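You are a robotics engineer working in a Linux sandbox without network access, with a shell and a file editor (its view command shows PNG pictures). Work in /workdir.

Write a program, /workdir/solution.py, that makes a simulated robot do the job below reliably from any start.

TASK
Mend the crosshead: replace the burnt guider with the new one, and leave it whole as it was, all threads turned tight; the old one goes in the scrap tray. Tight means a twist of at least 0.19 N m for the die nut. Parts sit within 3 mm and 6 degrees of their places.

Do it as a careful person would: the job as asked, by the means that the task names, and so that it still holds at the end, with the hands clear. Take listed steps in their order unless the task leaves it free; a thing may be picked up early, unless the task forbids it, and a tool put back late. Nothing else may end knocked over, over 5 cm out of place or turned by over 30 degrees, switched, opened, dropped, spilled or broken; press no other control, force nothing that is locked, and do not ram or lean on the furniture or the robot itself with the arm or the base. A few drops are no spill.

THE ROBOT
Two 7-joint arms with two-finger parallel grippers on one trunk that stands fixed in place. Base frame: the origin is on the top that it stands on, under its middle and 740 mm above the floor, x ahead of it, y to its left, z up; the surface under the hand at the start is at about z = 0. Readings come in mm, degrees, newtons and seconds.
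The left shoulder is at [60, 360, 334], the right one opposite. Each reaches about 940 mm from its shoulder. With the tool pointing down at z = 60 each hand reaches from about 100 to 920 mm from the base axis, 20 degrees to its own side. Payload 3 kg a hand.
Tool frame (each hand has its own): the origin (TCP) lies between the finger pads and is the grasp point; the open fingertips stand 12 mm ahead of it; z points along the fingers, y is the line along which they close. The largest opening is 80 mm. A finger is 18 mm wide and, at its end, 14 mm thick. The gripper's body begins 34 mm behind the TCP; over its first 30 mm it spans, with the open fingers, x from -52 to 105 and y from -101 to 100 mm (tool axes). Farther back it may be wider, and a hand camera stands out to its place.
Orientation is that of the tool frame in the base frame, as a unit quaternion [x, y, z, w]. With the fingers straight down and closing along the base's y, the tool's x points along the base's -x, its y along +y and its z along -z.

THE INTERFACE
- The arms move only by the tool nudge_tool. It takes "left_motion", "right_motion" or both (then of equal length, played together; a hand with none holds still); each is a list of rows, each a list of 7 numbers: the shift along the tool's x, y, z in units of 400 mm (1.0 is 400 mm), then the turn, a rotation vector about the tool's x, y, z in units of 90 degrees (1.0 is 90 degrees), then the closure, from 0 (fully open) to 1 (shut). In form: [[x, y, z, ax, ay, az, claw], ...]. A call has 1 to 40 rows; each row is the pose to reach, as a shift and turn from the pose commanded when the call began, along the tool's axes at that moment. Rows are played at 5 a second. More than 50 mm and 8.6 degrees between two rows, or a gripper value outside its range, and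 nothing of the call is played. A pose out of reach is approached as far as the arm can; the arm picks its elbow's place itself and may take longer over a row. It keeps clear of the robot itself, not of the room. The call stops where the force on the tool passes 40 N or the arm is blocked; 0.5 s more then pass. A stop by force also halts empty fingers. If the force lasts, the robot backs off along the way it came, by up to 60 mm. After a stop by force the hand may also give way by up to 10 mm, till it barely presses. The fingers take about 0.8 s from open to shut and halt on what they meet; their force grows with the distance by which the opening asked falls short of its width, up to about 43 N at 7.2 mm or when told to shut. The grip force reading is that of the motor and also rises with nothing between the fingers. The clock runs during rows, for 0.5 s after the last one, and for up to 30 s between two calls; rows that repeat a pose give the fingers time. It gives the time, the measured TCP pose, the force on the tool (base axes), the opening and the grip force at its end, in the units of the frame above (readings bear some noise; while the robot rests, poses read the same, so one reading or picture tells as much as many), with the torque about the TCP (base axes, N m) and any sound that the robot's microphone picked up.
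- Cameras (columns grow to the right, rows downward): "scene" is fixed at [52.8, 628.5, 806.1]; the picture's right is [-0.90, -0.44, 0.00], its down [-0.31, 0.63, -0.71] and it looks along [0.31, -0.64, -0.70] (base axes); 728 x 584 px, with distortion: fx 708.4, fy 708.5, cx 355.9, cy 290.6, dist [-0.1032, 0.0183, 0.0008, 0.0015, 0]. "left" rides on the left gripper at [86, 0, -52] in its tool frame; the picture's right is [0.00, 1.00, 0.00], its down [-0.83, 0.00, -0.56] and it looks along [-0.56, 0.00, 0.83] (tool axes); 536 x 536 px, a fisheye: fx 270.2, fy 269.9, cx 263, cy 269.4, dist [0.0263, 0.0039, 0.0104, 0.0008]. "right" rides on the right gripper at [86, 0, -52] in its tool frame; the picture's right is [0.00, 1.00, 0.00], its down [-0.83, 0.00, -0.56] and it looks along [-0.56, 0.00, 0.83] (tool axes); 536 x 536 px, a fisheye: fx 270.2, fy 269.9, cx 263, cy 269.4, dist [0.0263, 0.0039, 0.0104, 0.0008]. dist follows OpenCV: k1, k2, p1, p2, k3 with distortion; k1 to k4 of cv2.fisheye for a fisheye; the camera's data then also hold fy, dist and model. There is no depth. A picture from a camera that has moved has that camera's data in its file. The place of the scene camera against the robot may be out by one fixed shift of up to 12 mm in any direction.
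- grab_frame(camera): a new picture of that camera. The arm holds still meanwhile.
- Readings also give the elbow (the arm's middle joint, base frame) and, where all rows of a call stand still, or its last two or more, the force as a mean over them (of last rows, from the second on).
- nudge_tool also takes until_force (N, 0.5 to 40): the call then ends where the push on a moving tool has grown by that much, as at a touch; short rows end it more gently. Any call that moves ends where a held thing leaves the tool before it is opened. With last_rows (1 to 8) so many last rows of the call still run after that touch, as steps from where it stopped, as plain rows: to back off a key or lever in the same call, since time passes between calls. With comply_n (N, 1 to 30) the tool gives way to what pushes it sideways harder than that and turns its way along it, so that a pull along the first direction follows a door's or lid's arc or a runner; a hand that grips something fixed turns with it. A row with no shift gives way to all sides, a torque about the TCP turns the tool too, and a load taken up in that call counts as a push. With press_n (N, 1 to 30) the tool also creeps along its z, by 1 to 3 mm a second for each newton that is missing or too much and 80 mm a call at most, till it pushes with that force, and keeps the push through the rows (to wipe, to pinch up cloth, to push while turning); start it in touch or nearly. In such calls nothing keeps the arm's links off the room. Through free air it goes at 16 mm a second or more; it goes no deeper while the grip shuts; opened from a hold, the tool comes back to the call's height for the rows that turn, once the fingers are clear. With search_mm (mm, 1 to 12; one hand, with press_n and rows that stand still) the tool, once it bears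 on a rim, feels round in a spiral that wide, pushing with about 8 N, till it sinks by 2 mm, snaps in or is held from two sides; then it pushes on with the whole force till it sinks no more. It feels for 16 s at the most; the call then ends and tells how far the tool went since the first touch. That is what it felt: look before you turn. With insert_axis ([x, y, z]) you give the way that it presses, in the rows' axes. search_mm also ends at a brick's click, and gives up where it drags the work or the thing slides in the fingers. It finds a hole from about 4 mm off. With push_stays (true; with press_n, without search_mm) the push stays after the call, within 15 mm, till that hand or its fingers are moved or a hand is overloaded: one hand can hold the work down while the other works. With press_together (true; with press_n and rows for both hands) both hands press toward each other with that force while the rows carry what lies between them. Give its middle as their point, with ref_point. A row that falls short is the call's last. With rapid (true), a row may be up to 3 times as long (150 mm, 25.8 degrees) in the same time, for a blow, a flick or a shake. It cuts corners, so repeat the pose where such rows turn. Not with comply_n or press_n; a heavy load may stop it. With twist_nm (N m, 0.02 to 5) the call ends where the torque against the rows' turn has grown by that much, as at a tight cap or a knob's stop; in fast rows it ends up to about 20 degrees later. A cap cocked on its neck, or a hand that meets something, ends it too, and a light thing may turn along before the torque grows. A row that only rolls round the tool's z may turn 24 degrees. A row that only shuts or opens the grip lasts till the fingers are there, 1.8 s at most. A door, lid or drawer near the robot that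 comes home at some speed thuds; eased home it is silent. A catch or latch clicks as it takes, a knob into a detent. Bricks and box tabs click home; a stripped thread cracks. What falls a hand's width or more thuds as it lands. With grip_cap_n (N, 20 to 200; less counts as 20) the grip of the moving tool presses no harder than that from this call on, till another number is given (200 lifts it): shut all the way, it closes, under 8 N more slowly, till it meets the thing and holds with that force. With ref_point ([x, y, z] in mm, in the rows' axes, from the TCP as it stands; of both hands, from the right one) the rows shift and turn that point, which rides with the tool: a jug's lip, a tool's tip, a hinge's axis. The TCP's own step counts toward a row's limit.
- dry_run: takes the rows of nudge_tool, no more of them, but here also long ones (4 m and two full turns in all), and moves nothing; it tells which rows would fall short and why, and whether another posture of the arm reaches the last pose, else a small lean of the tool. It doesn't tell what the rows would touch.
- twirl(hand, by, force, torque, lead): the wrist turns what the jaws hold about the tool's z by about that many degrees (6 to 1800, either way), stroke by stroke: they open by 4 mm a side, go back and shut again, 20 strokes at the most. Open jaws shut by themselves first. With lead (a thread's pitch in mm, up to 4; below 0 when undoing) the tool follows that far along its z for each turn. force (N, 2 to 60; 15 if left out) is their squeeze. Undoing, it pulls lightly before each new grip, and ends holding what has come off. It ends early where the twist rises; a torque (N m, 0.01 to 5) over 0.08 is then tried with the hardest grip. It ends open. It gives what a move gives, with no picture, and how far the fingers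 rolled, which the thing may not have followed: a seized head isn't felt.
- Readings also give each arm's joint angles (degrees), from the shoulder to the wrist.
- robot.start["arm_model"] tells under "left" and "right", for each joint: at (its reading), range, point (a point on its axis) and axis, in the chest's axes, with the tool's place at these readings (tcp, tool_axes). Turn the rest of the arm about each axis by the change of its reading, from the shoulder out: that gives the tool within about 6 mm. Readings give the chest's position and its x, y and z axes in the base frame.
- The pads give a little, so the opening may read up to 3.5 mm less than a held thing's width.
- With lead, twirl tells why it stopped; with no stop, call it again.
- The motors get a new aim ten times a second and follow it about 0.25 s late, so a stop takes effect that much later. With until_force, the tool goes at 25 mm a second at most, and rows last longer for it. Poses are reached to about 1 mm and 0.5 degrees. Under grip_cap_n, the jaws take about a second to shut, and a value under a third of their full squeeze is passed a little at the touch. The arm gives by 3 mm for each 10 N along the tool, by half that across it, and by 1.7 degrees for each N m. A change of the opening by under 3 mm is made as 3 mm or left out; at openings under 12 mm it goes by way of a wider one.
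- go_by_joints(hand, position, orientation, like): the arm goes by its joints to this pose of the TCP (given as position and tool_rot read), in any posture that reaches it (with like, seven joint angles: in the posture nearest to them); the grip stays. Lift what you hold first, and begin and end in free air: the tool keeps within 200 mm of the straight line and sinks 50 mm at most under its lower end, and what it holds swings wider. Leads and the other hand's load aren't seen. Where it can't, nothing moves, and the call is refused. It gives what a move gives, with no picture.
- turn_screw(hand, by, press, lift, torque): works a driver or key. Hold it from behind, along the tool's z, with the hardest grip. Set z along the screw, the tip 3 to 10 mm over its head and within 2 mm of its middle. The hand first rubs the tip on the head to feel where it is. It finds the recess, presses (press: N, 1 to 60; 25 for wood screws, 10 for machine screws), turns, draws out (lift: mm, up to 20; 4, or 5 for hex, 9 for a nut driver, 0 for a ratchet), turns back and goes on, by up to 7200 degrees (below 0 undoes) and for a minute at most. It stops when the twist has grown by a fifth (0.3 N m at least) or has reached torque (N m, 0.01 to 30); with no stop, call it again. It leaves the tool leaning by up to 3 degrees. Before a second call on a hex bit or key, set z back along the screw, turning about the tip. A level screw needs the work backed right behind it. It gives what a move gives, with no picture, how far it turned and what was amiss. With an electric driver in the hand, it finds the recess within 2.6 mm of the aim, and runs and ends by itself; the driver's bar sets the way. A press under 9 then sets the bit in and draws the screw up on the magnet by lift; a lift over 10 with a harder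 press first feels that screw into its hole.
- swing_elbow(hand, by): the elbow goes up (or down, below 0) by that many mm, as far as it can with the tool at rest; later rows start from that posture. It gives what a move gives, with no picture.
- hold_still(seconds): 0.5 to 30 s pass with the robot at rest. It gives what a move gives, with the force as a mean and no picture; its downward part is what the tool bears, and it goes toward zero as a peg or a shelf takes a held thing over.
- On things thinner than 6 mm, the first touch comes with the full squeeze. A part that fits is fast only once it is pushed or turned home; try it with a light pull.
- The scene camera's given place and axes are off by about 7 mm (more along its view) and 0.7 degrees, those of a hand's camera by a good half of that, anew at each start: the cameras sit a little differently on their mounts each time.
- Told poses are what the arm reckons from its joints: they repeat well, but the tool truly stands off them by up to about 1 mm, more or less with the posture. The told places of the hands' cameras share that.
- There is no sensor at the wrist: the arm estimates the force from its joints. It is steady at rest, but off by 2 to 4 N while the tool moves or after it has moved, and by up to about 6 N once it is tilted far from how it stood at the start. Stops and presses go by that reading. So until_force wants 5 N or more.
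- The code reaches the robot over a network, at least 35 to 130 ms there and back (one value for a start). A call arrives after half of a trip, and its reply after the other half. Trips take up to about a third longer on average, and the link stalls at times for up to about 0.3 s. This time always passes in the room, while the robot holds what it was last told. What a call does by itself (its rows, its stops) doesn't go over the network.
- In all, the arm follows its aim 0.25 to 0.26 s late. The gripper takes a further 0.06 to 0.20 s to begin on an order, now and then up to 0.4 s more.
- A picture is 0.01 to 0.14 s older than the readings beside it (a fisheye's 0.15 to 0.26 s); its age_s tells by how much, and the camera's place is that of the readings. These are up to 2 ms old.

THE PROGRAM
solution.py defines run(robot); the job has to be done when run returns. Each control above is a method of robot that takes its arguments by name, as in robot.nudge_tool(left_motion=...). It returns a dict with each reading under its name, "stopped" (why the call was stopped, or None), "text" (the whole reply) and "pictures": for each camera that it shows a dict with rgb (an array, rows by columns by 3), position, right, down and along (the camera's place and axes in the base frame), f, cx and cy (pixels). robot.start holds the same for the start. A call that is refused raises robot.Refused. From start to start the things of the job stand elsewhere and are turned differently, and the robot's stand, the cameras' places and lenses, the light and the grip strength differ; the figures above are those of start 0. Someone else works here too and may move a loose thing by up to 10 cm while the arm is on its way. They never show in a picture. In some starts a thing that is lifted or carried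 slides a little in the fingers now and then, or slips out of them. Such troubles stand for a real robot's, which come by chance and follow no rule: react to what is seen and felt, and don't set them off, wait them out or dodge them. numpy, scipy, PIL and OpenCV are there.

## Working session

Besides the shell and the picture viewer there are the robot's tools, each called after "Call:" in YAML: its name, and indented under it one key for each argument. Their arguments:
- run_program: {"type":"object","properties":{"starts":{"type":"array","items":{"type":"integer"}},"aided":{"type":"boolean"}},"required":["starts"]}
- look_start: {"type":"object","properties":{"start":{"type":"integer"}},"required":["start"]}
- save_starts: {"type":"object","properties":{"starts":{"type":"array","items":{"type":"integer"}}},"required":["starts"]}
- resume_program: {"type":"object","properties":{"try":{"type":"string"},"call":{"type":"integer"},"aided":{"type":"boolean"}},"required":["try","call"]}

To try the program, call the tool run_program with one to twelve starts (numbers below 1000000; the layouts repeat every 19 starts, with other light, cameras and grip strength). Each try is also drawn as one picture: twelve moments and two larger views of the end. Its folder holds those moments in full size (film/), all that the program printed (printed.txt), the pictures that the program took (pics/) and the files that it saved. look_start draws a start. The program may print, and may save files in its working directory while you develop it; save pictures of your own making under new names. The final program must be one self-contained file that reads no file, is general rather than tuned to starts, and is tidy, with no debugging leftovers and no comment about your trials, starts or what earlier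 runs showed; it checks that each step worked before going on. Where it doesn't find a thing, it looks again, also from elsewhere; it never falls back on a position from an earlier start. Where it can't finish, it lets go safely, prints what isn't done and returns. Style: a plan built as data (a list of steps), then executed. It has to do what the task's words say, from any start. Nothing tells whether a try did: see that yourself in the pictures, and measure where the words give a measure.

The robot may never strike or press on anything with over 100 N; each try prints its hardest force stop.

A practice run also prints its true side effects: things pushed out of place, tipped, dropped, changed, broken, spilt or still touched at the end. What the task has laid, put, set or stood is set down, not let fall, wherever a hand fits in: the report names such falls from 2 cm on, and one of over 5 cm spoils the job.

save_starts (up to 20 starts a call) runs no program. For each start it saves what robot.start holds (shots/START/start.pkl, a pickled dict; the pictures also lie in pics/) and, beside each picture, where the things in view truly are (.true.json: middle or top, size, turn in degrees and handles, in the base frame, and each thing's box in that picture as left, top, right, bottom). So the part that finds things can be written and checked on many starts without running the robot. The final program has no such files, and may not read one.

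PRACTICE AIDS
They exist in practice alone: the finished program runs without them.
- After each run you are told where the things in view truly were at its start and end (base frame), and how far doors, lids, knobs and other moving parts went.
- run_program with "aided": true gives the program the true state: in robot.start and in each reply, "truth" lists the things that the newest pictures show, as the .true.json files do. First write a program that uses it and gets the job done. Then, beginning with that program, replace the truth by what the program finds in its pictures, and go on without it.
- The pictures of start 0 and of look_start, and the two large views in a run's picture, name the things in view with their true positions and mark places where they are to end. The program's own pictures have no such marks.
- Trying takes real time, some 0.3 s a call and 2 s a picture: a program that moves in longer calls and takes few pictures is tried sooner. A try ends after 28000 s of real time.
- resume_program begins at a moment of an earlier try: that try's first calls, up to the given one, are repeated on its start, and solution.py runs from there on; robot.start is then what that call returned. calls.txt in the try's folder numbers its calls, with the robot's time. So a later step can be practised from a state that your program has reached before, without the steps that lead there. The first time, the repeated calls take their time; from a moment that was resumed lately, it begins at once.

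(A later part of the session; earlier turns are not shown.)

Call:
run_program:
  starts: [962,963,964,965,966,967,968,1045,1122,1199,1276,1353]

```text
start 962: the program ran to its end; ended at 473 s after 287 calls; force stops 0; side effects: none; picture: runs/059_start962/film.png
truly, at the start (base frame, mm): new guider middle [186.0, 153.0, 25.0], turned 48.0 degrees; crosshead die middle [255.0, 200.0, 130.0], turned -90.0 degrees; pressure ring middle [255.0, 200.0, 139.0], turned -90.0 degrees; die nut middle [255.0, 200.0, 115.0], turned -90.0 degrees; scrap top [330.0, -11.0, 4.0], turned -66.0 degrees; leaflet middle [579.0, 154.0, 133.0], turned -100.0 degrees; scrap tray middle [330.0, -11.0, 18.0], turned -66.0 degrees
truly, at the end (base frame, mm): new guider middle [255.0, 200.0, 99.0], turned 109.0 degrees; crosshead die middle [256.0, 199.0, 130.0], turned -87.0 degrees; pressure ring middle [256.0, 199.0, 139.0], turned -89.0 degrees; die nut middle [255.0, 200.0, 115.0], turned -67.0 degrees; burnt guider middle [330.0, -13.0, 29.0], turned -151.0 degrees; scrap top [330.0, -11.0, 4.0], turned -66.0 degrees; scrap tray middle [330.0, -11.0, 18.0], turned -66.0 degrees; leaflet middle [579.0, 154.0, 133.0], turned -100.0 degrees
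The crosshead is mended.

start 963: the program ran to its end; ended at 817 s after 397 calls; force stops 1, the hardest at 40 N; side effects: none; picture: runs/059_start963/film.png
truly, at the start (base frame, mm): new guider middle [151.0, -37.0, 25.0], turned 126.0 degrees; crosshead die middle [255.0, 50.0, 130.0], turned -90.0 degrees; pressure ring middle [255.0, 50.0, 139.0], turned -90.0 degrees; die nut middle [255.0, 50.0, 115.0], turned -90.0 degrees; scrap top [321.0, -98.0, 4.0], turned -173.0 degrees; leaflet middle [579.0, 65.0, 133.0], turned -94.0 degrees; scrap tray middle [321.0, -98.0, 18.0], turned -173.0 degrees
truly, at the end (base frame, mm): crosshead die middle [255.0, 50.0, 130.0], turned -78.0 degrees; pressure ring middle [255.0, 50.0, 139.0], turned -89.0 degrees; die nut middle [255.0, 50.0, 115.0], turned -4.0 degrees; burnt guider middle [321.0, -97.0, 29.0], turned -105.0 degrees; scrap top [321.0, -98.0, 4.0], turned -173.0 degrees; scrap tray middle [321.0, -98.0, 18.0], turned -173.0 degrees; leaflet middle [579.0, 65.0, 133.0], turned -94.0 degrees
Trying again: the die nut has slipped from the fingers.
Trying again: the crosshead die has slipped from the fingers.
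Trying again: the die nut is not where it was.
Trying again: the die nut is not where it was.
Trying again: the die nut is not where it was.
Trying again: the die nut is not where it was.
Trying again: the die nut cannot be brought to its seat as it is held.
The crosshead is mended.

start 964: the program ran to its end; ended at 2047 s after 649 calls; force stops 0; side effects: none; picture: runs/059_start964/film.png
truly, at the start (base frame, mm): new guider middle [427.0, 66.0, 25.0], turned -155.0 degrees; crosshead die middle [305.0, 150.0, 130.0], turned -90.0 degrees; pressure ring middle [305.0, 150.0, 139.0], turned -90.0 degrees; die nut middle [305.0, 150.0, 115.0], turned -90.0 degrees; scrap top [364.0, -118.0, 4.0], turned -60.0 degrees; leaflet middle [605.0, 119.0, 133.0], turned -82.0 degrees; scrap tray middle [364.0, -118.0, 18.0], turned -60.0 degrees
truly, at the end (base frame, mm): new guider middle [427.0, 66.0, 25.0], turned -155.0 degrees; die carrier middle [353.0, 295.0, 18.0], turned -85.0 degrees; crosshead die middle [428.0, 222.0, 17.0], turned -93.0 degrees; pressure ring middle [157.0, -34.0, 6.0], turned -77.0 degrees; die nut middle [160.0, 66.0, 36.0], turned -137.0 degrees; burnt guider middle [222.0, 32.0, 25.0], turned -80.0 degrees; scrap top [364.0, -118.0, 4.0], turned -60.0 degrees; leaflet middle [606.0, 119.0, 133.0], turned -82.0 degrees; scrap tray middle [364.0, -118.0, 18.0], turned -60.0 degrees
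Trying again: the die nut does not sit in the fingers as it should.
Trying again: the pressure ring does not sit in the fingers as it should.
Trying again: the crosshead die does not sit in the fingers as it should.
Trying again: the die carrier does not sit in the fingers as it should.
Trying again: the burnt guider does not sit in the fingers as it should.
Trying again: the burnt guider does not sit in the fingers as it should.
Trying again: the burnt guider is not where it was.
Trying again: the burnt guider is not where it was.
Trying again: the burnt guider is not where it was.
Trying again: the burnt guider is not where it was.
Trying again: the burnt guider is not where it was.
Trying again: the burnt guider is not where it was.
Trying again: the burnt guider is not where it was.
Trying again: the burnt guider is not where it was.
Trying again: the burnt guider is not where it was.
Trying again: the burnt guider does not sit in the fingers as it should.
Trying again: the burnt guider is not where it was.
Trying again: the burnt guider is not where it was.
Trying again: the burnt guider is not where it was.
Trying again: the burnt guider is not where it was.
Trying again: the burnt guider is not where it was.
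Trying again: the burnt guider is not where it was.
Trying again: the burnt guider does not sit in the fingers as it should.
Trying again: the burnt guider is not where it was.
Trying again: the fingers have not closed on the part.
Trying again: the fingers have not closed on the part.
Trying again: the fingers have not closed on the part.
Trying again: the fingers have not closed on the part.
Stopped: the fingers have not closed on the part. Not done: put the burnt guider in the scrap tray; fit the new guider; fit the die carrier; fit the die; fit the pressure ring; put on the die nut; tighten the die nut; withdraw.

start 965: the program ran to its end; ended at 597 s after 379 calls; force stops 0; side effects: none; picture: runs/059_start965/film.png
truly, at the start (base frame, mm): new guider middle [146.0, -116.0, 25.0], turned -142.0 degrees; crosshead die middle [255.0, 0.0, 130.0], turned -90.0 degrees; pressure ring middle [255.0, 0.0, 139.0], turned -90.0 degrees; die nut middle [255.0, 0.0, 115.0], turned -90.0 degrees; scrap top [322.0, -249.0, 4.0], turned -89.0 degrees; leaflet middle [560.0, -79.0, 133.0], turned -100.0 degrees; scrap tray middle [322.0, -249.0, 18.0], turned -89.0 degrees
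truly, at the end (base frame, mm): crosshead die middle [255.0, -1.0, 130.0], turned -87.0 degrees; pressure ring middle [255.0, 0.0, 139.0], turned -86.0 degrees; die nut middle [255.0, 0.0, 115.0], turned -92.0 degrees; burnt guider middle [322.0, -250.0, 29.0], turned -164.0 degrees; scrap top [322.0, -249.0, 4.0], turned -89.0 degrees; leaflet middle [560.0, -79.0, 133.0], turned -100.0 degrees; scrap tray middle [322.0, -249.0, 18.0], turned -89.0 degrees
Trying again: the die nut has slipped from the fingers.
Trying again: the arm falls short of its aim.
Trying again: the new guider has slipped from the fingers.
Trying again: the arm falls short of its aim.
The crosshead is mended.

start 966: the program ran to its end; ended at 479 s after 314 calls; force stops 0; side effects: none; picture: runs/059_start966/film.png
truly, at the start (base frame, mm): new guider middle [99.0, -186.0, 25.0], turned 130.0 degrees; die nut middle [255.0, 50.0, 115.0], turned -90.0 degrees; scrap top [287.0, -119.0, 4.0], turned 108.0 degrees; leaflet middle [516.0, 141.0, 133.0], turned -98.0 degrees
truly, at the end (base frame, mm): crosshead die middle [255.0, 50.0, 130.0], turned -91.0 degrees; pressure ring middle [255.0, 50.0, 139.0], turned -90.0 degrees; die nut middle [255.0, 50.0, 115.0], turned -104.0 degrees; burnt guider middle [287.0, -120.0, 29.0], turned -149.0 degrees; scrap top [287.0, -119.0, 4.0], turned 108.0 degrees; scrap tray middle [287.0, -119.0, 18.0], turned 108.0 degrees; leaflet middle [516.0, 141.0, 133.0], turned -98.0 degrees
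The crosshead is mended.

start 967: the program ran to its end; ended at 513 s after 303 calls; force stops 0; side effects: none; picture: runs/059_start967/film.png
truly, at the start (base frame, mm): new guider middle [201.0, 114.0, 25.0], turned -10.0 degrees; crosshead die middle [255.0, 200.0, 130.0], turned -90.0 degrees; pressure ring middle [255.0, 200.0, 139.0], turned -90.0 degrees; die nut middle [255.0, 200.0, 115.0], turned -90.0 degrees; scrap top [307.0, 7.0, 4.0], turned -3.0 degrees; leaflet middle [568.0, 259.0, 133.0], turned -94.0 degrees; scrap tray middle [307.0, 7.0, 18.0], turned -3.0 degrees
truly, at the end (base frame, mm): new guider middle [255.0, 200.0, 99.0], turned 39.0 degrees; crosshead die middle [256.0, 199.0, 130.0], turned -90.0 degrees; pressure ring middle [256.0, 199.0, 139.0], turned -89.0 degrees; die nut middle [255.0, 200.0, 115.0], turned -78.0 degrees; burnt guider middle [308.0, 6.0, 29.0], turned -106.0 degrees; scrap top [307.0, 7.0, 4.0], turned -3.0 degrees; scrap tray middle [307.0, 7.0, 18.0], turned -3.0 degrees; leaflet middle [568.0, 259.0, 133.0], turned -94.0 degrees
The crosshead is mended.

start 968: the program ran to its end; ended at 549 s after 326 calls; force stops 0; side effects: none; picture: runs/059_start968/film.png
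truly, at the start (base frame, mm): new guider middle [174.0, -41.0, 25.0], turned 30.0 degrees; crosshead die middle [305.0, 100.0, 130.0], turned -90.0 degrees; pressure ring middle [305.0, 100.0, 139.0], turned -90.0 degrees; die nut middle [305.0, 100.0, 115.0], turned -90.0 degrees; scrap top [397.0, -158.0, 4.0], turned -102.0 degrees; leaflet middle [494.0, 157.0, 133.0], turned -83.0 degrees; scrap tray middle [397.0, -158.0, 18.0], turned -102.0 degrees
truly, at the end (base frame, mm): new guider middle [305.0, 100.0, 99.0], turned 15.0 degrees; crosshead die middle [306.0, 99.0, 130.0], turned -75.0 degrees; pressure ring middle [306.0, 99.0, 139.0], turned -90.0 degrees; die nut middle [305.0, 100.0, 115.0], turned -99.0 degrees; burnt guider middle [398.0, -160.0, 29.0], turned -119.0 degrees; scrap top [397.0, -158.0, 4.0], turned -102.0 degrees; leaflet middle [494.0, 157.0, 133.0], turned -83.0 degrees; scrap tray middle [397.0, -158.0, 18.0], turned -102.0 degrees
Trying again: the die carrier is not where it was.
The crosshead is mended.

start 1045: the program ran to its end; ended at 468 s after 289 calls; force stops 0; side effects: none; picture: runs/059_start1045/film.png
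truly, at the start (base frame, mm): new guider middle [219.0, 127.0, 25.0], turned 142.0 degrees; crosshead die middle [305.0, 150.0, 130.0], turned -90.0 degrees; pressure ring middle [305.0, 150.0, 139.0], turned -90.0 degrees; die nut middle [305.0, 150.0, 115.0], turned -90.0 degrees; scrap top [362.0, -37.0, 4.0], turned 131.0 degrees; leaflet middle [614.0, 115.0, 133.0], turned -91.0 degrees; scrap tray middle [362.0, -37.0, 18.0], turned 131.0 degrees
truly, at the end (base frame, mm): new guider middle [305.0, 150.0, 99.0], turned -128.0 degrees; crosshead die middle [305.0, 149.0, 130.0], turned -88.0 degrees; pressure ring middle [306.0, 149.0, 139.0], turned -90.0 degrees; die nut middle [305.0, 150.0, 115.0], turned -104.0 degrees; burnt guider middle [362.0, -39.0, 29.0], turned -121.0 degrees; scrap top [362.0, -37.0, 4.0], turned 131.0 degrees; scrap tray middle [362.0, -37.0, 18.0], turned 131.0 degrees; leaflet middle [614.0, 115.0, 133.0], turned -91.0 degrees
The crosshead is mended.

start 1122: the program ran to its end; ended at 478 s after 293 calls; force stops 0; side effects: none; picture: runs/059_start1122/film.png
truly, at the start (base frame, mm): new guider middle [302.0, 85.0, 9.0], turned -82.0 degrees; crosshead die middle [205.0, 150.0, 130.0], turned -90.0 degrees; pressure ring middle [205.0, 150.0, 139.0], turned -90.0 degrees; die nut middle [205.0, 150.0, 115.0], turned -90.0 degrees; scrap top [284.0, -112.0, 4.0], turned -93.0 degrees; leaflet middle [459.0, 51.0, 133.0], turned -88.0 degrees
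truly, at the end (base frame, mm): new guider middle [205.0, 150.0, 99.0], turned 123.0 degrees; crosshead die middle [205.0, 150.0, 130.0], turned -89.0 degrees; pressure ring middle [205.0, 150.0, 139.0], turned -89.0 degrees; die nut middle [205.0, 150.0, 115.0], turned -97.0 degrees; burnt guider middle [284.0, -113.0, 29.0], turned -60.0 degrees; scrap top [284.0, -112.0, 4.0], turned -93.0 degrees; leaflet middle [459.0, 51.0, 133.0], turned -88.0 degrees; scrap tray middle [284.0, -112.0, 18.0], turned -93.0 degrees
The crosshead is mended.

start 1199: the program ran to its end; ended at 517 s after 304 calls; force stops 0; side effects: none; picture: runs/059_start1199/film.png
truly, at the start (base frame, mm): new guider middle [260.0, 37.0, 25.0], turned -115.0 degrees; crosshead die middle [255.0, 150.0, 130.0], turned -90.0 degrees; pressure ring middle [255.0, 150.0, 139.0], turned -90.0 degrees; die nut middle [255.0, 150.0, 115.0], turned -90.0 degrees; scrap top [328.0, -117.0, 4.0], turned -88.0 degrees; leaflet middle [535.0, 230.0, 133.0], turned -97.0 degrees
truly, at the end (base frame, mm): new guider middle [255.0, 150.0, 99.0], turned -110.0 degrees; crosshead die middle [256.0, 149.0, 130.0], turned -89.0 degrees; pressure ring middle [256.0, 149.0, 139.0], turned 165.0 degrees; die nut middle [255.0, 150.0, 115.0], turned 11.0 degrees; burnt guider middle [328.0, -118.0, 29.0], turned -105.0 degrees; scrap top [328.0, -117.0, 4.0], turned -88.0 degrees; leaflet middle [535.0, 230.0, 133.0], turned -97.0 degrees; scrap tray middle [328.0, -117.0, 18.0], turned -88.0 degrees
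The crosshead is mended.

start 1276: the program ran to its end; ended at 544 s after 308 calls; force stops 1, the hardest at 40 N; side effects: none; picture: runs/059_start1276/film.png
truly, at the start (base frame, mm): new guider middle [155.0, -38.0, 25.0], turned 104.0 degrees; crosshead die middle [255.0, 50.0, 130.0], turned -90.0 degrees; pressure ring middle [255.0, 50.0, 139.0], turned -90.0 degrees; die nut middle [255.0, 50.0, 115.0], turned -90.0 degrees; scrap top [311.0, -203.0, 4.0], turned 82.0 degrees; leaflet middle [552.0, 125.0, 133.0], turned -83.0 degrees; scrap tray middle [311.0, -203.0, 18.0], turned 82.0 degrees
truly, at the end (base frame, mm): crosshead die middle [255.0, 49.0, 130.0], turned -112.0 degrees; pressure ring middle [255.0, 49.0, 139.0], turned -90.0 degrees; die nut middle [255.0, 50.0, 115.0], turned -103.0 degrees; burnt guider middle [312.0, -202.0, 29.0], turned -120.0 degrees; scrap top [311.0, -203.0, 4.0], turned 82.0 degrees; leaflet middle [552.0, 125.0, 133.0], turned -83.0 degrees; scrap tray middle [311.0, -203.0, 18.0], turned 82.0 degrees
Trying again: the crosshead die is not where it was.
The crosshead is mended.

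start 1353: the program ran to its end; ended at 522 s after 320 calls; force stops 0; side effects: none; picture: runs/059_start1353/film.png
truly, at the start (base frame, mm): new guider middle [329.0, -267.0, 25.0], turned -64.0 degrees; crosshead die middle [305.0, 0.0, 130.0], turned -90.0 degrees; pressure ring middle [305.0, 0.0, 139.0], turned -90.0 degrees; die nut middle [305.0, 0.0, 115.0], turned -90.0 degrees; scrap top [369.0, -164.0, 4.0], turned -172.0 degrees; leaflet middle [584.0, -3.0, 133.0], turned -86.0 degrees
truly, at the end (base frame, mm): new guider middle [305.0, 0.0, 99.0], turned 98.0 degrees; crosshead die middle [306.0, -1.0, 130.0], turned -89.0 degrees; pressure ring middle [306.0, -1.0, 139.0], turned -90.0 degrees; die nut middle [305.0, 0.0, 115.0], turned -93.0 degrees; burnt guider middle [368.0, -165.0, 29.0], turned -119.0 degrees; scrap top [369.0, -164.0, 4.0], turned -172.0 degrees; scrap tray middle [369.0, -164.0, 18.0], turned -172.0 degrees; leaflet middle [584.0, -3.0, 133.0], turned -86.0 degrees
Trying again: the crosshead die does not sit in its place.
The crosshead is mended.
```

View /workdir/runs/058_start955/film.png

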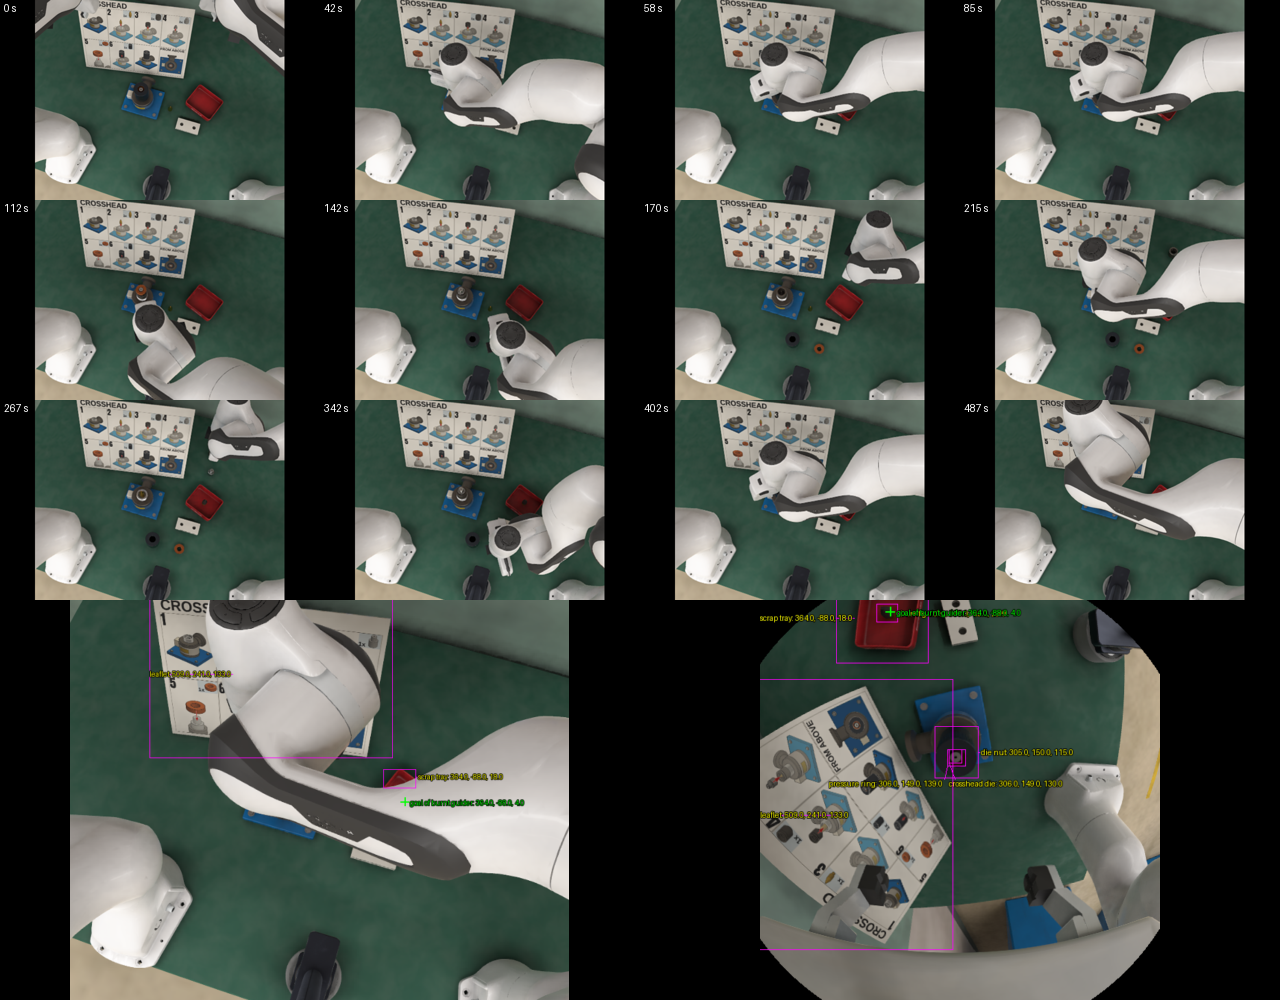

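```bash
cd /workdir && ls runs/059_start964/pics | head -30; sed -n 1,75p runs/059_start964/calls.txt | tr '\n' ';' | cut -c1-2500; echo; cat src/b_vision.py; cat dev/mont.py
```

```text
000_left.json
000_left.png
000_right.json
000_right.png
000_scene.json
000_scene.png
003_right.json
003_right.png
006_right.json
006_right.png
010_right.json
010_right.png
013_right.json
013_right.png
017_right.json
017_right.png
021_right.json
021_right.png
089_right.json
089_right.png
091_right.json
091_right.png
104_right.json
104_right.png
109_right.json
109_right.png
113_right.json
113_right.png
116_right.json
116_right.png
1 2.4 s nudge_tool;2 4.4 s nudge_tool;3 4.5 s grab_frame;4 7.1 s nudge_tool;5 7.2 s grab_frame;6 8.7 s dry_run;7 15.6 s nudge_tool;8 15.6 s grab_frame;9 17.3 s nudge_tool;10 18.1 s nudge_tool;11 18.2 s grab_frame;12 19.8 s nudge_tool;13 20.6 s nudge_tool;14 20.7 s grab_frame;15 50.8 s dry_run;16 52.2 s nudge_tool;17 52.3 s grab_frame;18 53.4 s nudge_tool;19 56.6 s nudge_tool;20 58.3 s nudge_tool;21 61.9 s nudge_tool;22 63.8 s nudge_tool;23 66.5 s nudge_tool;24 68.1 s nudge_tool;25 71.7 s nudge_tool;26 73.5 s nudge_tool;27 76.3 s nudge_tool;28 78.0 s nudge_tool;29 81.7 s nudge_tool;30 83.5 s nudge_tool;31 86.1 s nudge_tool;32 88.0 s nudge_tool;33 91.7 s nudge_tool;34 93.9 s nudge_tool;35 96.6 s nudge_tool;36 98.3 s nudge_tool;37 101.9 s nudge_tool;38 103.4 s nudge_tool;39 106.2 s nudge_tool;40 107.9 s nudge_tool;41 111.5 s nudge_tool;42 113.0 s nudge_tool;43 115.6 s nudge_tool;44 117.3 s nudge_tool;45 120.9 s nudge_tool;46 122.0 s nudge_tool;47 123.0 s nudge_tool;48 124.0 s nudge_tool;49 126.7 s nudge_tool;50 128.4 s nudge_tool;51 132.1 s nudge_tool;52 133.1 s nudge_tool;53 134.1 s nudge_tool;54 135.1 s nudge_tool;55 137.9 s nudge_tool;56 139.6 s nudge_tool;57 143.2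 s nudge_tool;58 144.3 s nudge_tool;59 145.3 s nudge_tool;60 146.3 s nudge_tool;61 149.1 s nudge_tool;62 150.9 s nudge_tool;63 154.6 s nudge_tool;64 155.7 s nudge_tool;65 157.5 s nudge_tool;66 157.7 s dry_run;67 158.1 s dry_run;68 162.9 s nudge_tool;69 163.1 s grab_frame;70 164.8 s nudge_tool;71 164.9 s grab_frame;72 166.7 s nudge_tool;73 166.8 s dry_run;74 168.4 s nudge_tool;75 173.9 s nudge_tool;



# -------------------------------------------------------------------------------------------- pictures

class View:
    """A picture of a hand camera, with the hand's pose, its opening and the correction of the camera's mount.

    A hand's pose has x pointing away from the camera and z up along the gripper, against the fingers.
    """

    def __init__(self, picture, hand, opening, mount):
        self.data, self.hand, self.opening = picture, hand, opening
        self.image = cv2.GaussianBlur(picture['rgb'].astype(np.float32), (0, 0), 0.7)
        red, green, blue = np.log(self.image + 12).transpose(2, 0, 1)
        self.tones = cv2.merge([0.3 * np.sqrt(self.image.mean(2) + 8), 2 * (red - green), 2 * (blue - green)])
        self.size = np.array(self.image.shape[1::-1])
        self.remount(mount)
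        self.colours = self.sort_colours()

    def remount(self, mount):
        """Shift (mount[:3]) and turn (mount[3:]) the camera from its told place, along its own axes."""
        told = np.array([self.data['right'], self.data['down'], self.data['along']], float)
        self.eye = np.array(self.data['position'], float) + mount[:3] @ told
        self.axes = Rotation.from_rotvec(mount[3:], degrees=True).as_matrix() @ told

    def bend(self, angle):
        return angle * np.polyval([*self.data['dist'][3::-1], 1], angle ** 2)

    def project(self, points):
        seen = (points - self.eye) @ self.axes.T
        off = np.hypot(seen[..., 0], seen[..., 1]) + 1e-9
        scale = self.bend(np.arctan2(off, seen[..., 2])) / off
        return seen[..., :2] * scale[..., None] * [self.data['f'], self.data['fy']] + [self.data['cx'], self.data['cy']]

    def on_level(self, pixels, z):
        """Where the pixels' rays meet the level z; very far off for rays that do not point down."""
        flat = (np.asarray(pixels, float) - [self.data['cx'], self.data['cy']]) / [self.data['f'], self.data['fy']]
        bent = np.linalg.norm(flat, axis=-1, keepdims=True) + 1e-9
        table = np.linspace(0, 1.5, 300)
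        angle = np.interp(bent, self.bend(table), table)
        rays = np.concatenate([flat / bent * np.sin(angle), np.cos(angle)], -1) @ self.axes
        return self.eye + rays * (self.eye[2] - z) / np.maximum(-rays[..., 2:], 1e-3)

    def blind(self, points):
        """Which points are out of the picture, or behind the palm or the fingers."""
        pixels = self.project(points)
        out = (pixels < 4).any(-1) | (pixels > self.size - 5).any(-1)
        out |= np.linalg.norm(pixels - self.size / 2, axis=-1) > 0.56 * self.size[0]
        eye, own = self.hand.to_own(self.eye), self.hand.to_own(points)
        for x in (-30, -11, 0, 11):
            beyond = own[..., 0] > x
            share = (x - eye[0]) / np.where(beyond, own[..., 0] - eye[0], 1)
            side, height = (eye[i] + share * (own[..., i] - eye[i]) for i in (1, 2))
            out |= beyond & (height > 35)
            if x > -30:
                inner = self.opening / 2 - 1.5
                out |= beyond & (height > -14) & (abs(side) > inner) & (abs(side) < inner + 23 + 0.35 * height)
        return out

    def sort_colours(self):
        """Masks of the colours that matter, all judged against the green mat of this picture."""
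        logs = np.log(self.image + 8)
        red, green, blue = logs.transpose(2, 0, 1)
        greenish = (green > red + 0.2) & (green > blue + 0.03) & (green < blue + 0.55) & (green > 3.3)
        greenish[int(0.8 * self.size[1]):] = False
        logs = logs - np.median(logs[greenish] if greenish.sum() > 500 else logs.reshape(-1, 3), axis=0)
        light, redder, bluer = logs.mean(2), logs[..., 0] - logs[..., 1], logs[..., 2] - logs[..., 1]
        foreign = np.hypot(np.hypot(redder / 0.24, bluer / 0.2), np.maximum(abs(light + 0.1) - 0.5, 0) / 0.25)
        return {'mat': foreign < 1,
                'blue': (bluer > 0.35) & (bluer - redder > 0.45),
                'red': (redder > 1.05) & (bluer > -0.1),
                'white': (light > 0.55) & (redder > 0.25) & (redder < 0.95) & (bluer > -0.1) & (bluer < 0.5),
                'brass': (bluer < -0.28) & (redder < 0.72)}

    def read(self, layer, points):
        """A mask's values where the points appear."""
        pixels = np.clip(np.round(self.project(points)).astype(int), 0, self.size - 1)
        return layer[pixels[..., 1], pixels[..., 0]]

    def edge_maps(self, count):
        """For so many directions, how clearly an edge across that direction lies within two pixels, from 0 to 1."""
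        across, down = (cv2.Sobel(self.tones, cv2.CV_32F, *order, scale=0.19) for order in ((1, 0), (0, 1)))
        slopes = cv2.merge([np.linalg.norm(across * np.cos(angle) + down * np.sin(angle), axis=2).astype(np.float32)
                            for angle in np.arange(count) * np.pi / count])
        clear = np.minimum(slopes / 0.25, 1) ** 2 * (slopes / (slopes.max(2, keepdims=True) + 1e-6)) ** 4
        return cv2.dilate(clear, np.ones((3, 3), np.uint8))

    def edges_near(self, points, tangents, reach):
        """For each model edge point: the normal in the picture, the edge found along it, and its contrast."""
        pixels = self.project(points)
        along = self.project(points + 0.1 * tangents) - pixels
        along /= np.linalg.norm(along, axis=1)[:, None] + 1e-12
        normals = along[:, ::-1] * [-1, 1]
        offsets = np.arange(-reach - 1, reach + 1.01, 0.25)
        profile = 0
        for aside in (-1.2, 0, 1.2):
            at = (pixels + aside * along)[:, None] + offsets[:, None] * normals[:, None]
            profile = profile + cv2.remap(self.tones, at.astype(np.float32), None, cv2.INTER_CUBIC) / 3
        slope = np.linalg.norm(profile[:, 6:] - profile[:, :-6], axis=2)
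        contrast = slope[:, 1:-1]
        offsets = offsets[4:-4]
        peak = (slope[:, 1:-1] >= slope[:, :-2]) & (slope[:, 1:-1] >= slope[:, 2:])
        best = np.argmax(peak * np.sqrt(contrast) * np.exp(-0.5 * (offsets / reach) ** 2), axis=1)
        rows = np.arange(len(best))
        return normals, pixels + offsets[best, None] * normals, (contrast * peak)[rows, best]


@dataclass
class Fit:
    """The outcome of fitting a shape: the numbers found, the pose that they give, and how well it matches."""
    values: np.ndarray
    pose: Pose
    match: float


def fit_shape(views, shape, place, spread, hidden=None, reaches=(6, 4, 2.5, 1.5), start=None, mount=None):
    """Move a shape till its edges lie on those of the pictures.

    place(values) gives the shape's pose, spread tells how far from zero each value is expected, and
    hidden(view, points) which points other things cover. With a mount, the last six values correct it.
    """
    spread = np.array(spread, float)
    values = np.zeros(len(spread)) if start is None else np.array(start, float)

    def pose_for(values):
        for view in views if mount is not None else ():
            view.remount(mount + values[-6:])
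        return place(values)

    def misses(values):
        pose = pose_for(values)
        return np.concatenate([((view.project(pose.to_base(points)) - pixels) * normals).sum(1)
                               for view, points, normals, pixels, _ in found])

    for reach in reaches:
        pose, found = pose_for(values), []
        for view in views:
            points, tangents = shape.edges(pose.to_own(view.eye))
            placed = pose.to_base(points)
            shown = ~(view.blind(placed) | (hidden(view, placed) if hidden else False))
            if shown.any():
                edges = view.edges_near(placed[shown], tangents[shown] @ pose.axes.T, reach)
                found.append((view, points[shown], *edges))
        if sum(len(entry[1]) for entry in found) < 12:
            return Fit(values, pose, 0.0)
        trust = np.minimum(np.concatenate([entry[4] for entry in found]) / 0.25, 1)
        miss = misses(values)
        slopes = np.stack([(misses(values + 0.01 * unit) - miss) / 0.01 for unit in np.eye(len(values))], 1)
        step = np.zeros(len(values))
        for _ in range(6):
            weight = trust ** 2 / (1 + ((miss + slopes @ step) / (0.3 * reach)) ** 2)
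            weighted = slopes.T * weight
            step = -np.linalg.solve(weighted @ slopes + np.diag(spread ** -2), weighted @ miss + values / spread ** 2)
        values = values + step
    match = np.mean(trust * np.exp(-0.5 * (misses(values) / 0.8) ** 2))
    return Fit(values, pose_for(values), float(match))


def find_patch(views, colour, level, size, around=(350, 0), extent=(400, 520), hole=0, edge_only=False):
    """The level rectangle that best shows this colour within and none of it around: its pose and a score up to 1.

    With edge_only it is the strip along the near side (-x) of something larger, with mat before and beside it.
    """
    cell = 3.0
    xs, ys = (centre + np.arange(-half, half + cell, cell) for centre, half in zip(around, extent))
    points = grid(xs, ys, [level]).reshape(len(xs), len(ys), 3)
    inside, outside, count = (np.zeros(points.shape[:2], np.float32) for _ in range(3))
    for view in views:
        seen = ~view.blind(points)
        count += seen
        inside += seen * view.read(view.colours[colour], points)
        outside += seen * (view.read(view.colours['mat'], points) if edge_only else
                           ~view.read(view.colours[colour], points))
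    inside, outside = inside / np.maximum(count, 1), outside / np.maximum(count, 1)
    radius = int((np.hypot(*size) / 2 + 30) / cell)
    near = grid(*[np.arange(-radius, radius + 1) * cell] * 2, [0]).reshape(2 * radius + 1, -1, 3)
    best = (-1, None)
    for yaw in np.arange(-90, 90, 2 if edge_only else 4):
        own = near @ turn('z', yaw)
        beyond = np.maximum(abs(own[..., 0]) - size[0] / 2, abs(own[..., 1]) - size[1] / 2)
        within = (beyond < 0) & (np.hypot(own[..., 0], own[..., 1]) >= hole)
        rim = (beyond > 0) & (beyond < 15)
        if edge_only:
            rim = (beyond > 0) & (beyond < 25) & (own[..., 0] < size[0] / 2)
        score = 1
        for layer, zone in ((inside, within), (outside, rim)):
            kernel = zone.astype(np.float32) / zone.sum()
            score = score * cv2.filter2D(layer, -1, kernel, borderType=cv2.BORDER_CONSTANT)
        if score.max() > best[0]:
            i, j = np.unravel_index(score.argmax(), score.shape)
            best = (float(score.max()), Pose(np.array([xs[i], ys[j], 0.0]), float(yaw)))
    return best[1], best[0]
import sys, cv2, numpy as np, glob
# usage: mont.py out cols scale [crop x0,y0,x1,y1] files...
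out, cols, sc = sys.argv[1], int(sys.argv[2]), float(sys.argv[3])
fs = sys.argv[4:]; crop=None
if ',' in fs[0]: crop=[int(v) for v in fs[0].split(',')]; fs=fs[1:]
ims=[]
for f in fs:
    m=cv2.imread(f)
    if crop: m=m[crop[1]:crop[3],crop[0]:crop[2]]
    m=cv2.resize(m,None,fx=sc,fy=sc,interpolation=cv2.INTER_CUBIC if sc>1 else cv2.INTER_AREA)
    cv2.putText(m,f.split('/')[-1][:-4],(3,14),0,0.5,(0,255,255),1); ims.append(m)
H=max(m.shape[0] for m in ims); W=max(m.shape[1] for m in ims)
ims=[cv2.copyMakeBorder(m,0,H-m.shape[0],0,W-m.shape[1],0) for m in ims]
while len(ims)%cols: ims.append(ims[0]*0)
cv2.imwrite('/workdir/pics/'+out+'.png',np.vstack([np.hstack(ims[i:i+cols]) for i in range(0,len(ims),cols)]))
```

```bash
cd /workdir && P=runs/059_start964/pics; python dev/mont.py a 3 0.9 $P/003_right.png $P/006_right.png $P/010_right.png $P/013_right.png $P/017_right.png $P/089_right.png; cat $P/010_right.json; cat $P/089_right.json; ls $P | grep png | tr '\n' ' '
```

```text
{"position": [375.5, 193.5, 257.0], "right": [0.6205, -0.7842, 0.0027], "down": [-0.653, -0.5148, 0.5556], "along": [-0.4342, -0.3465, -0.8315], "f": 270.2, "cx": 263.0, "cy": 269.4, "fy": 269.9, "dist": [0.0263, 0.0039, 0.0104, 0.0008], "model": "fisheye", "age_s": 0.213}{"position": [205.0, -9.8, 187.9], "right": [-0.8639, -0.5035, 0.0036], "down": [-0.4146, 0.7154, 0.5625], "along": [-0.2859, 0.4845, -0.8268], "f": 270.2, "cx": 263.0, "cy": 269.4, "fy": 269.9, "dist": [0.0263, 0.0039, 0.0104, 0.0008], "model": "fisheye", "age_s": 0.189}000_left.png 000_right.png 000_scene.png 003_right.png 006_right.png 010_right.png 013_right.png 017_right.png 021_right.png 089_right.png 091_right.png 104_right.png 109_right.png 113_right.png 116_right.png 120_right.png 124_right.png 131_right.png 140_right.png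 142_right.png 154_right.png 157_right.png 160_right.png 164_right.png 168_right.png 172_right.png 179_right.png 187_right.png 189_right.png 199_right.png 202_right.png 206_right.png 209_right.png 213_right.png 217_right.png 222_right.png 230_right.png 232_right.png 242_right.png 245_right.png 248_right.png 251_right.png 257_right.png 262_right.png 270_right.png 272_right.png 281_right.png 284_right.png 288_right.png 291_right.png 294_right.png 298_right.png 302_right.png 310_right.png 313_right.png 322_right.png 325_right.png 328_right.png 331_right.png 335_right.png 338_right.png 343_right.png 350_right.png 355_right.png 358_right.png 361_right.png 366_right.png 371_right.png 374_right.png 377_right.png 380_right.png 383_right.png 387_right.png 390_right.png 394_right.png 401_right.png 406_right.png 409_right.png 412_right.png 415_right.png 418_right.png 423_right.png 428_right.png 431_right.png 434_right.png 437_right.png 440_right.png 445_right.png 449_right.png 453_right.png 461_right.png 467_right.png 472_right.png 475_right.png 479_right.png 482_right.png 485_right.png 488_right.png 493_right.png 499_right.png 507_right.png 509_right.png 518_right.png 521_right.png 524_right.png 527_right.png 531_right.png 534_right.png 538_right.png 543_right.png 546_right.png 549_right.png 553_right.png 557_right.png 562_right.png 565_right.png 568_right.png 571_right.png 574_right.png 578_right.png 581_right.png 585_right.png 591_right.png 596_right.png 599_right.png 602_right.png 605_right.png 609_right.png 612_right.png 616_right.png 622_right.png 628_right.png 636_right.png 638_right.png 648_right.png 651_right.png 654_right.png 657_right.png 660_right.png 664_right.png 669_right.png 674_right.png 683_right.png 692_right.png 701_right.png 
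```

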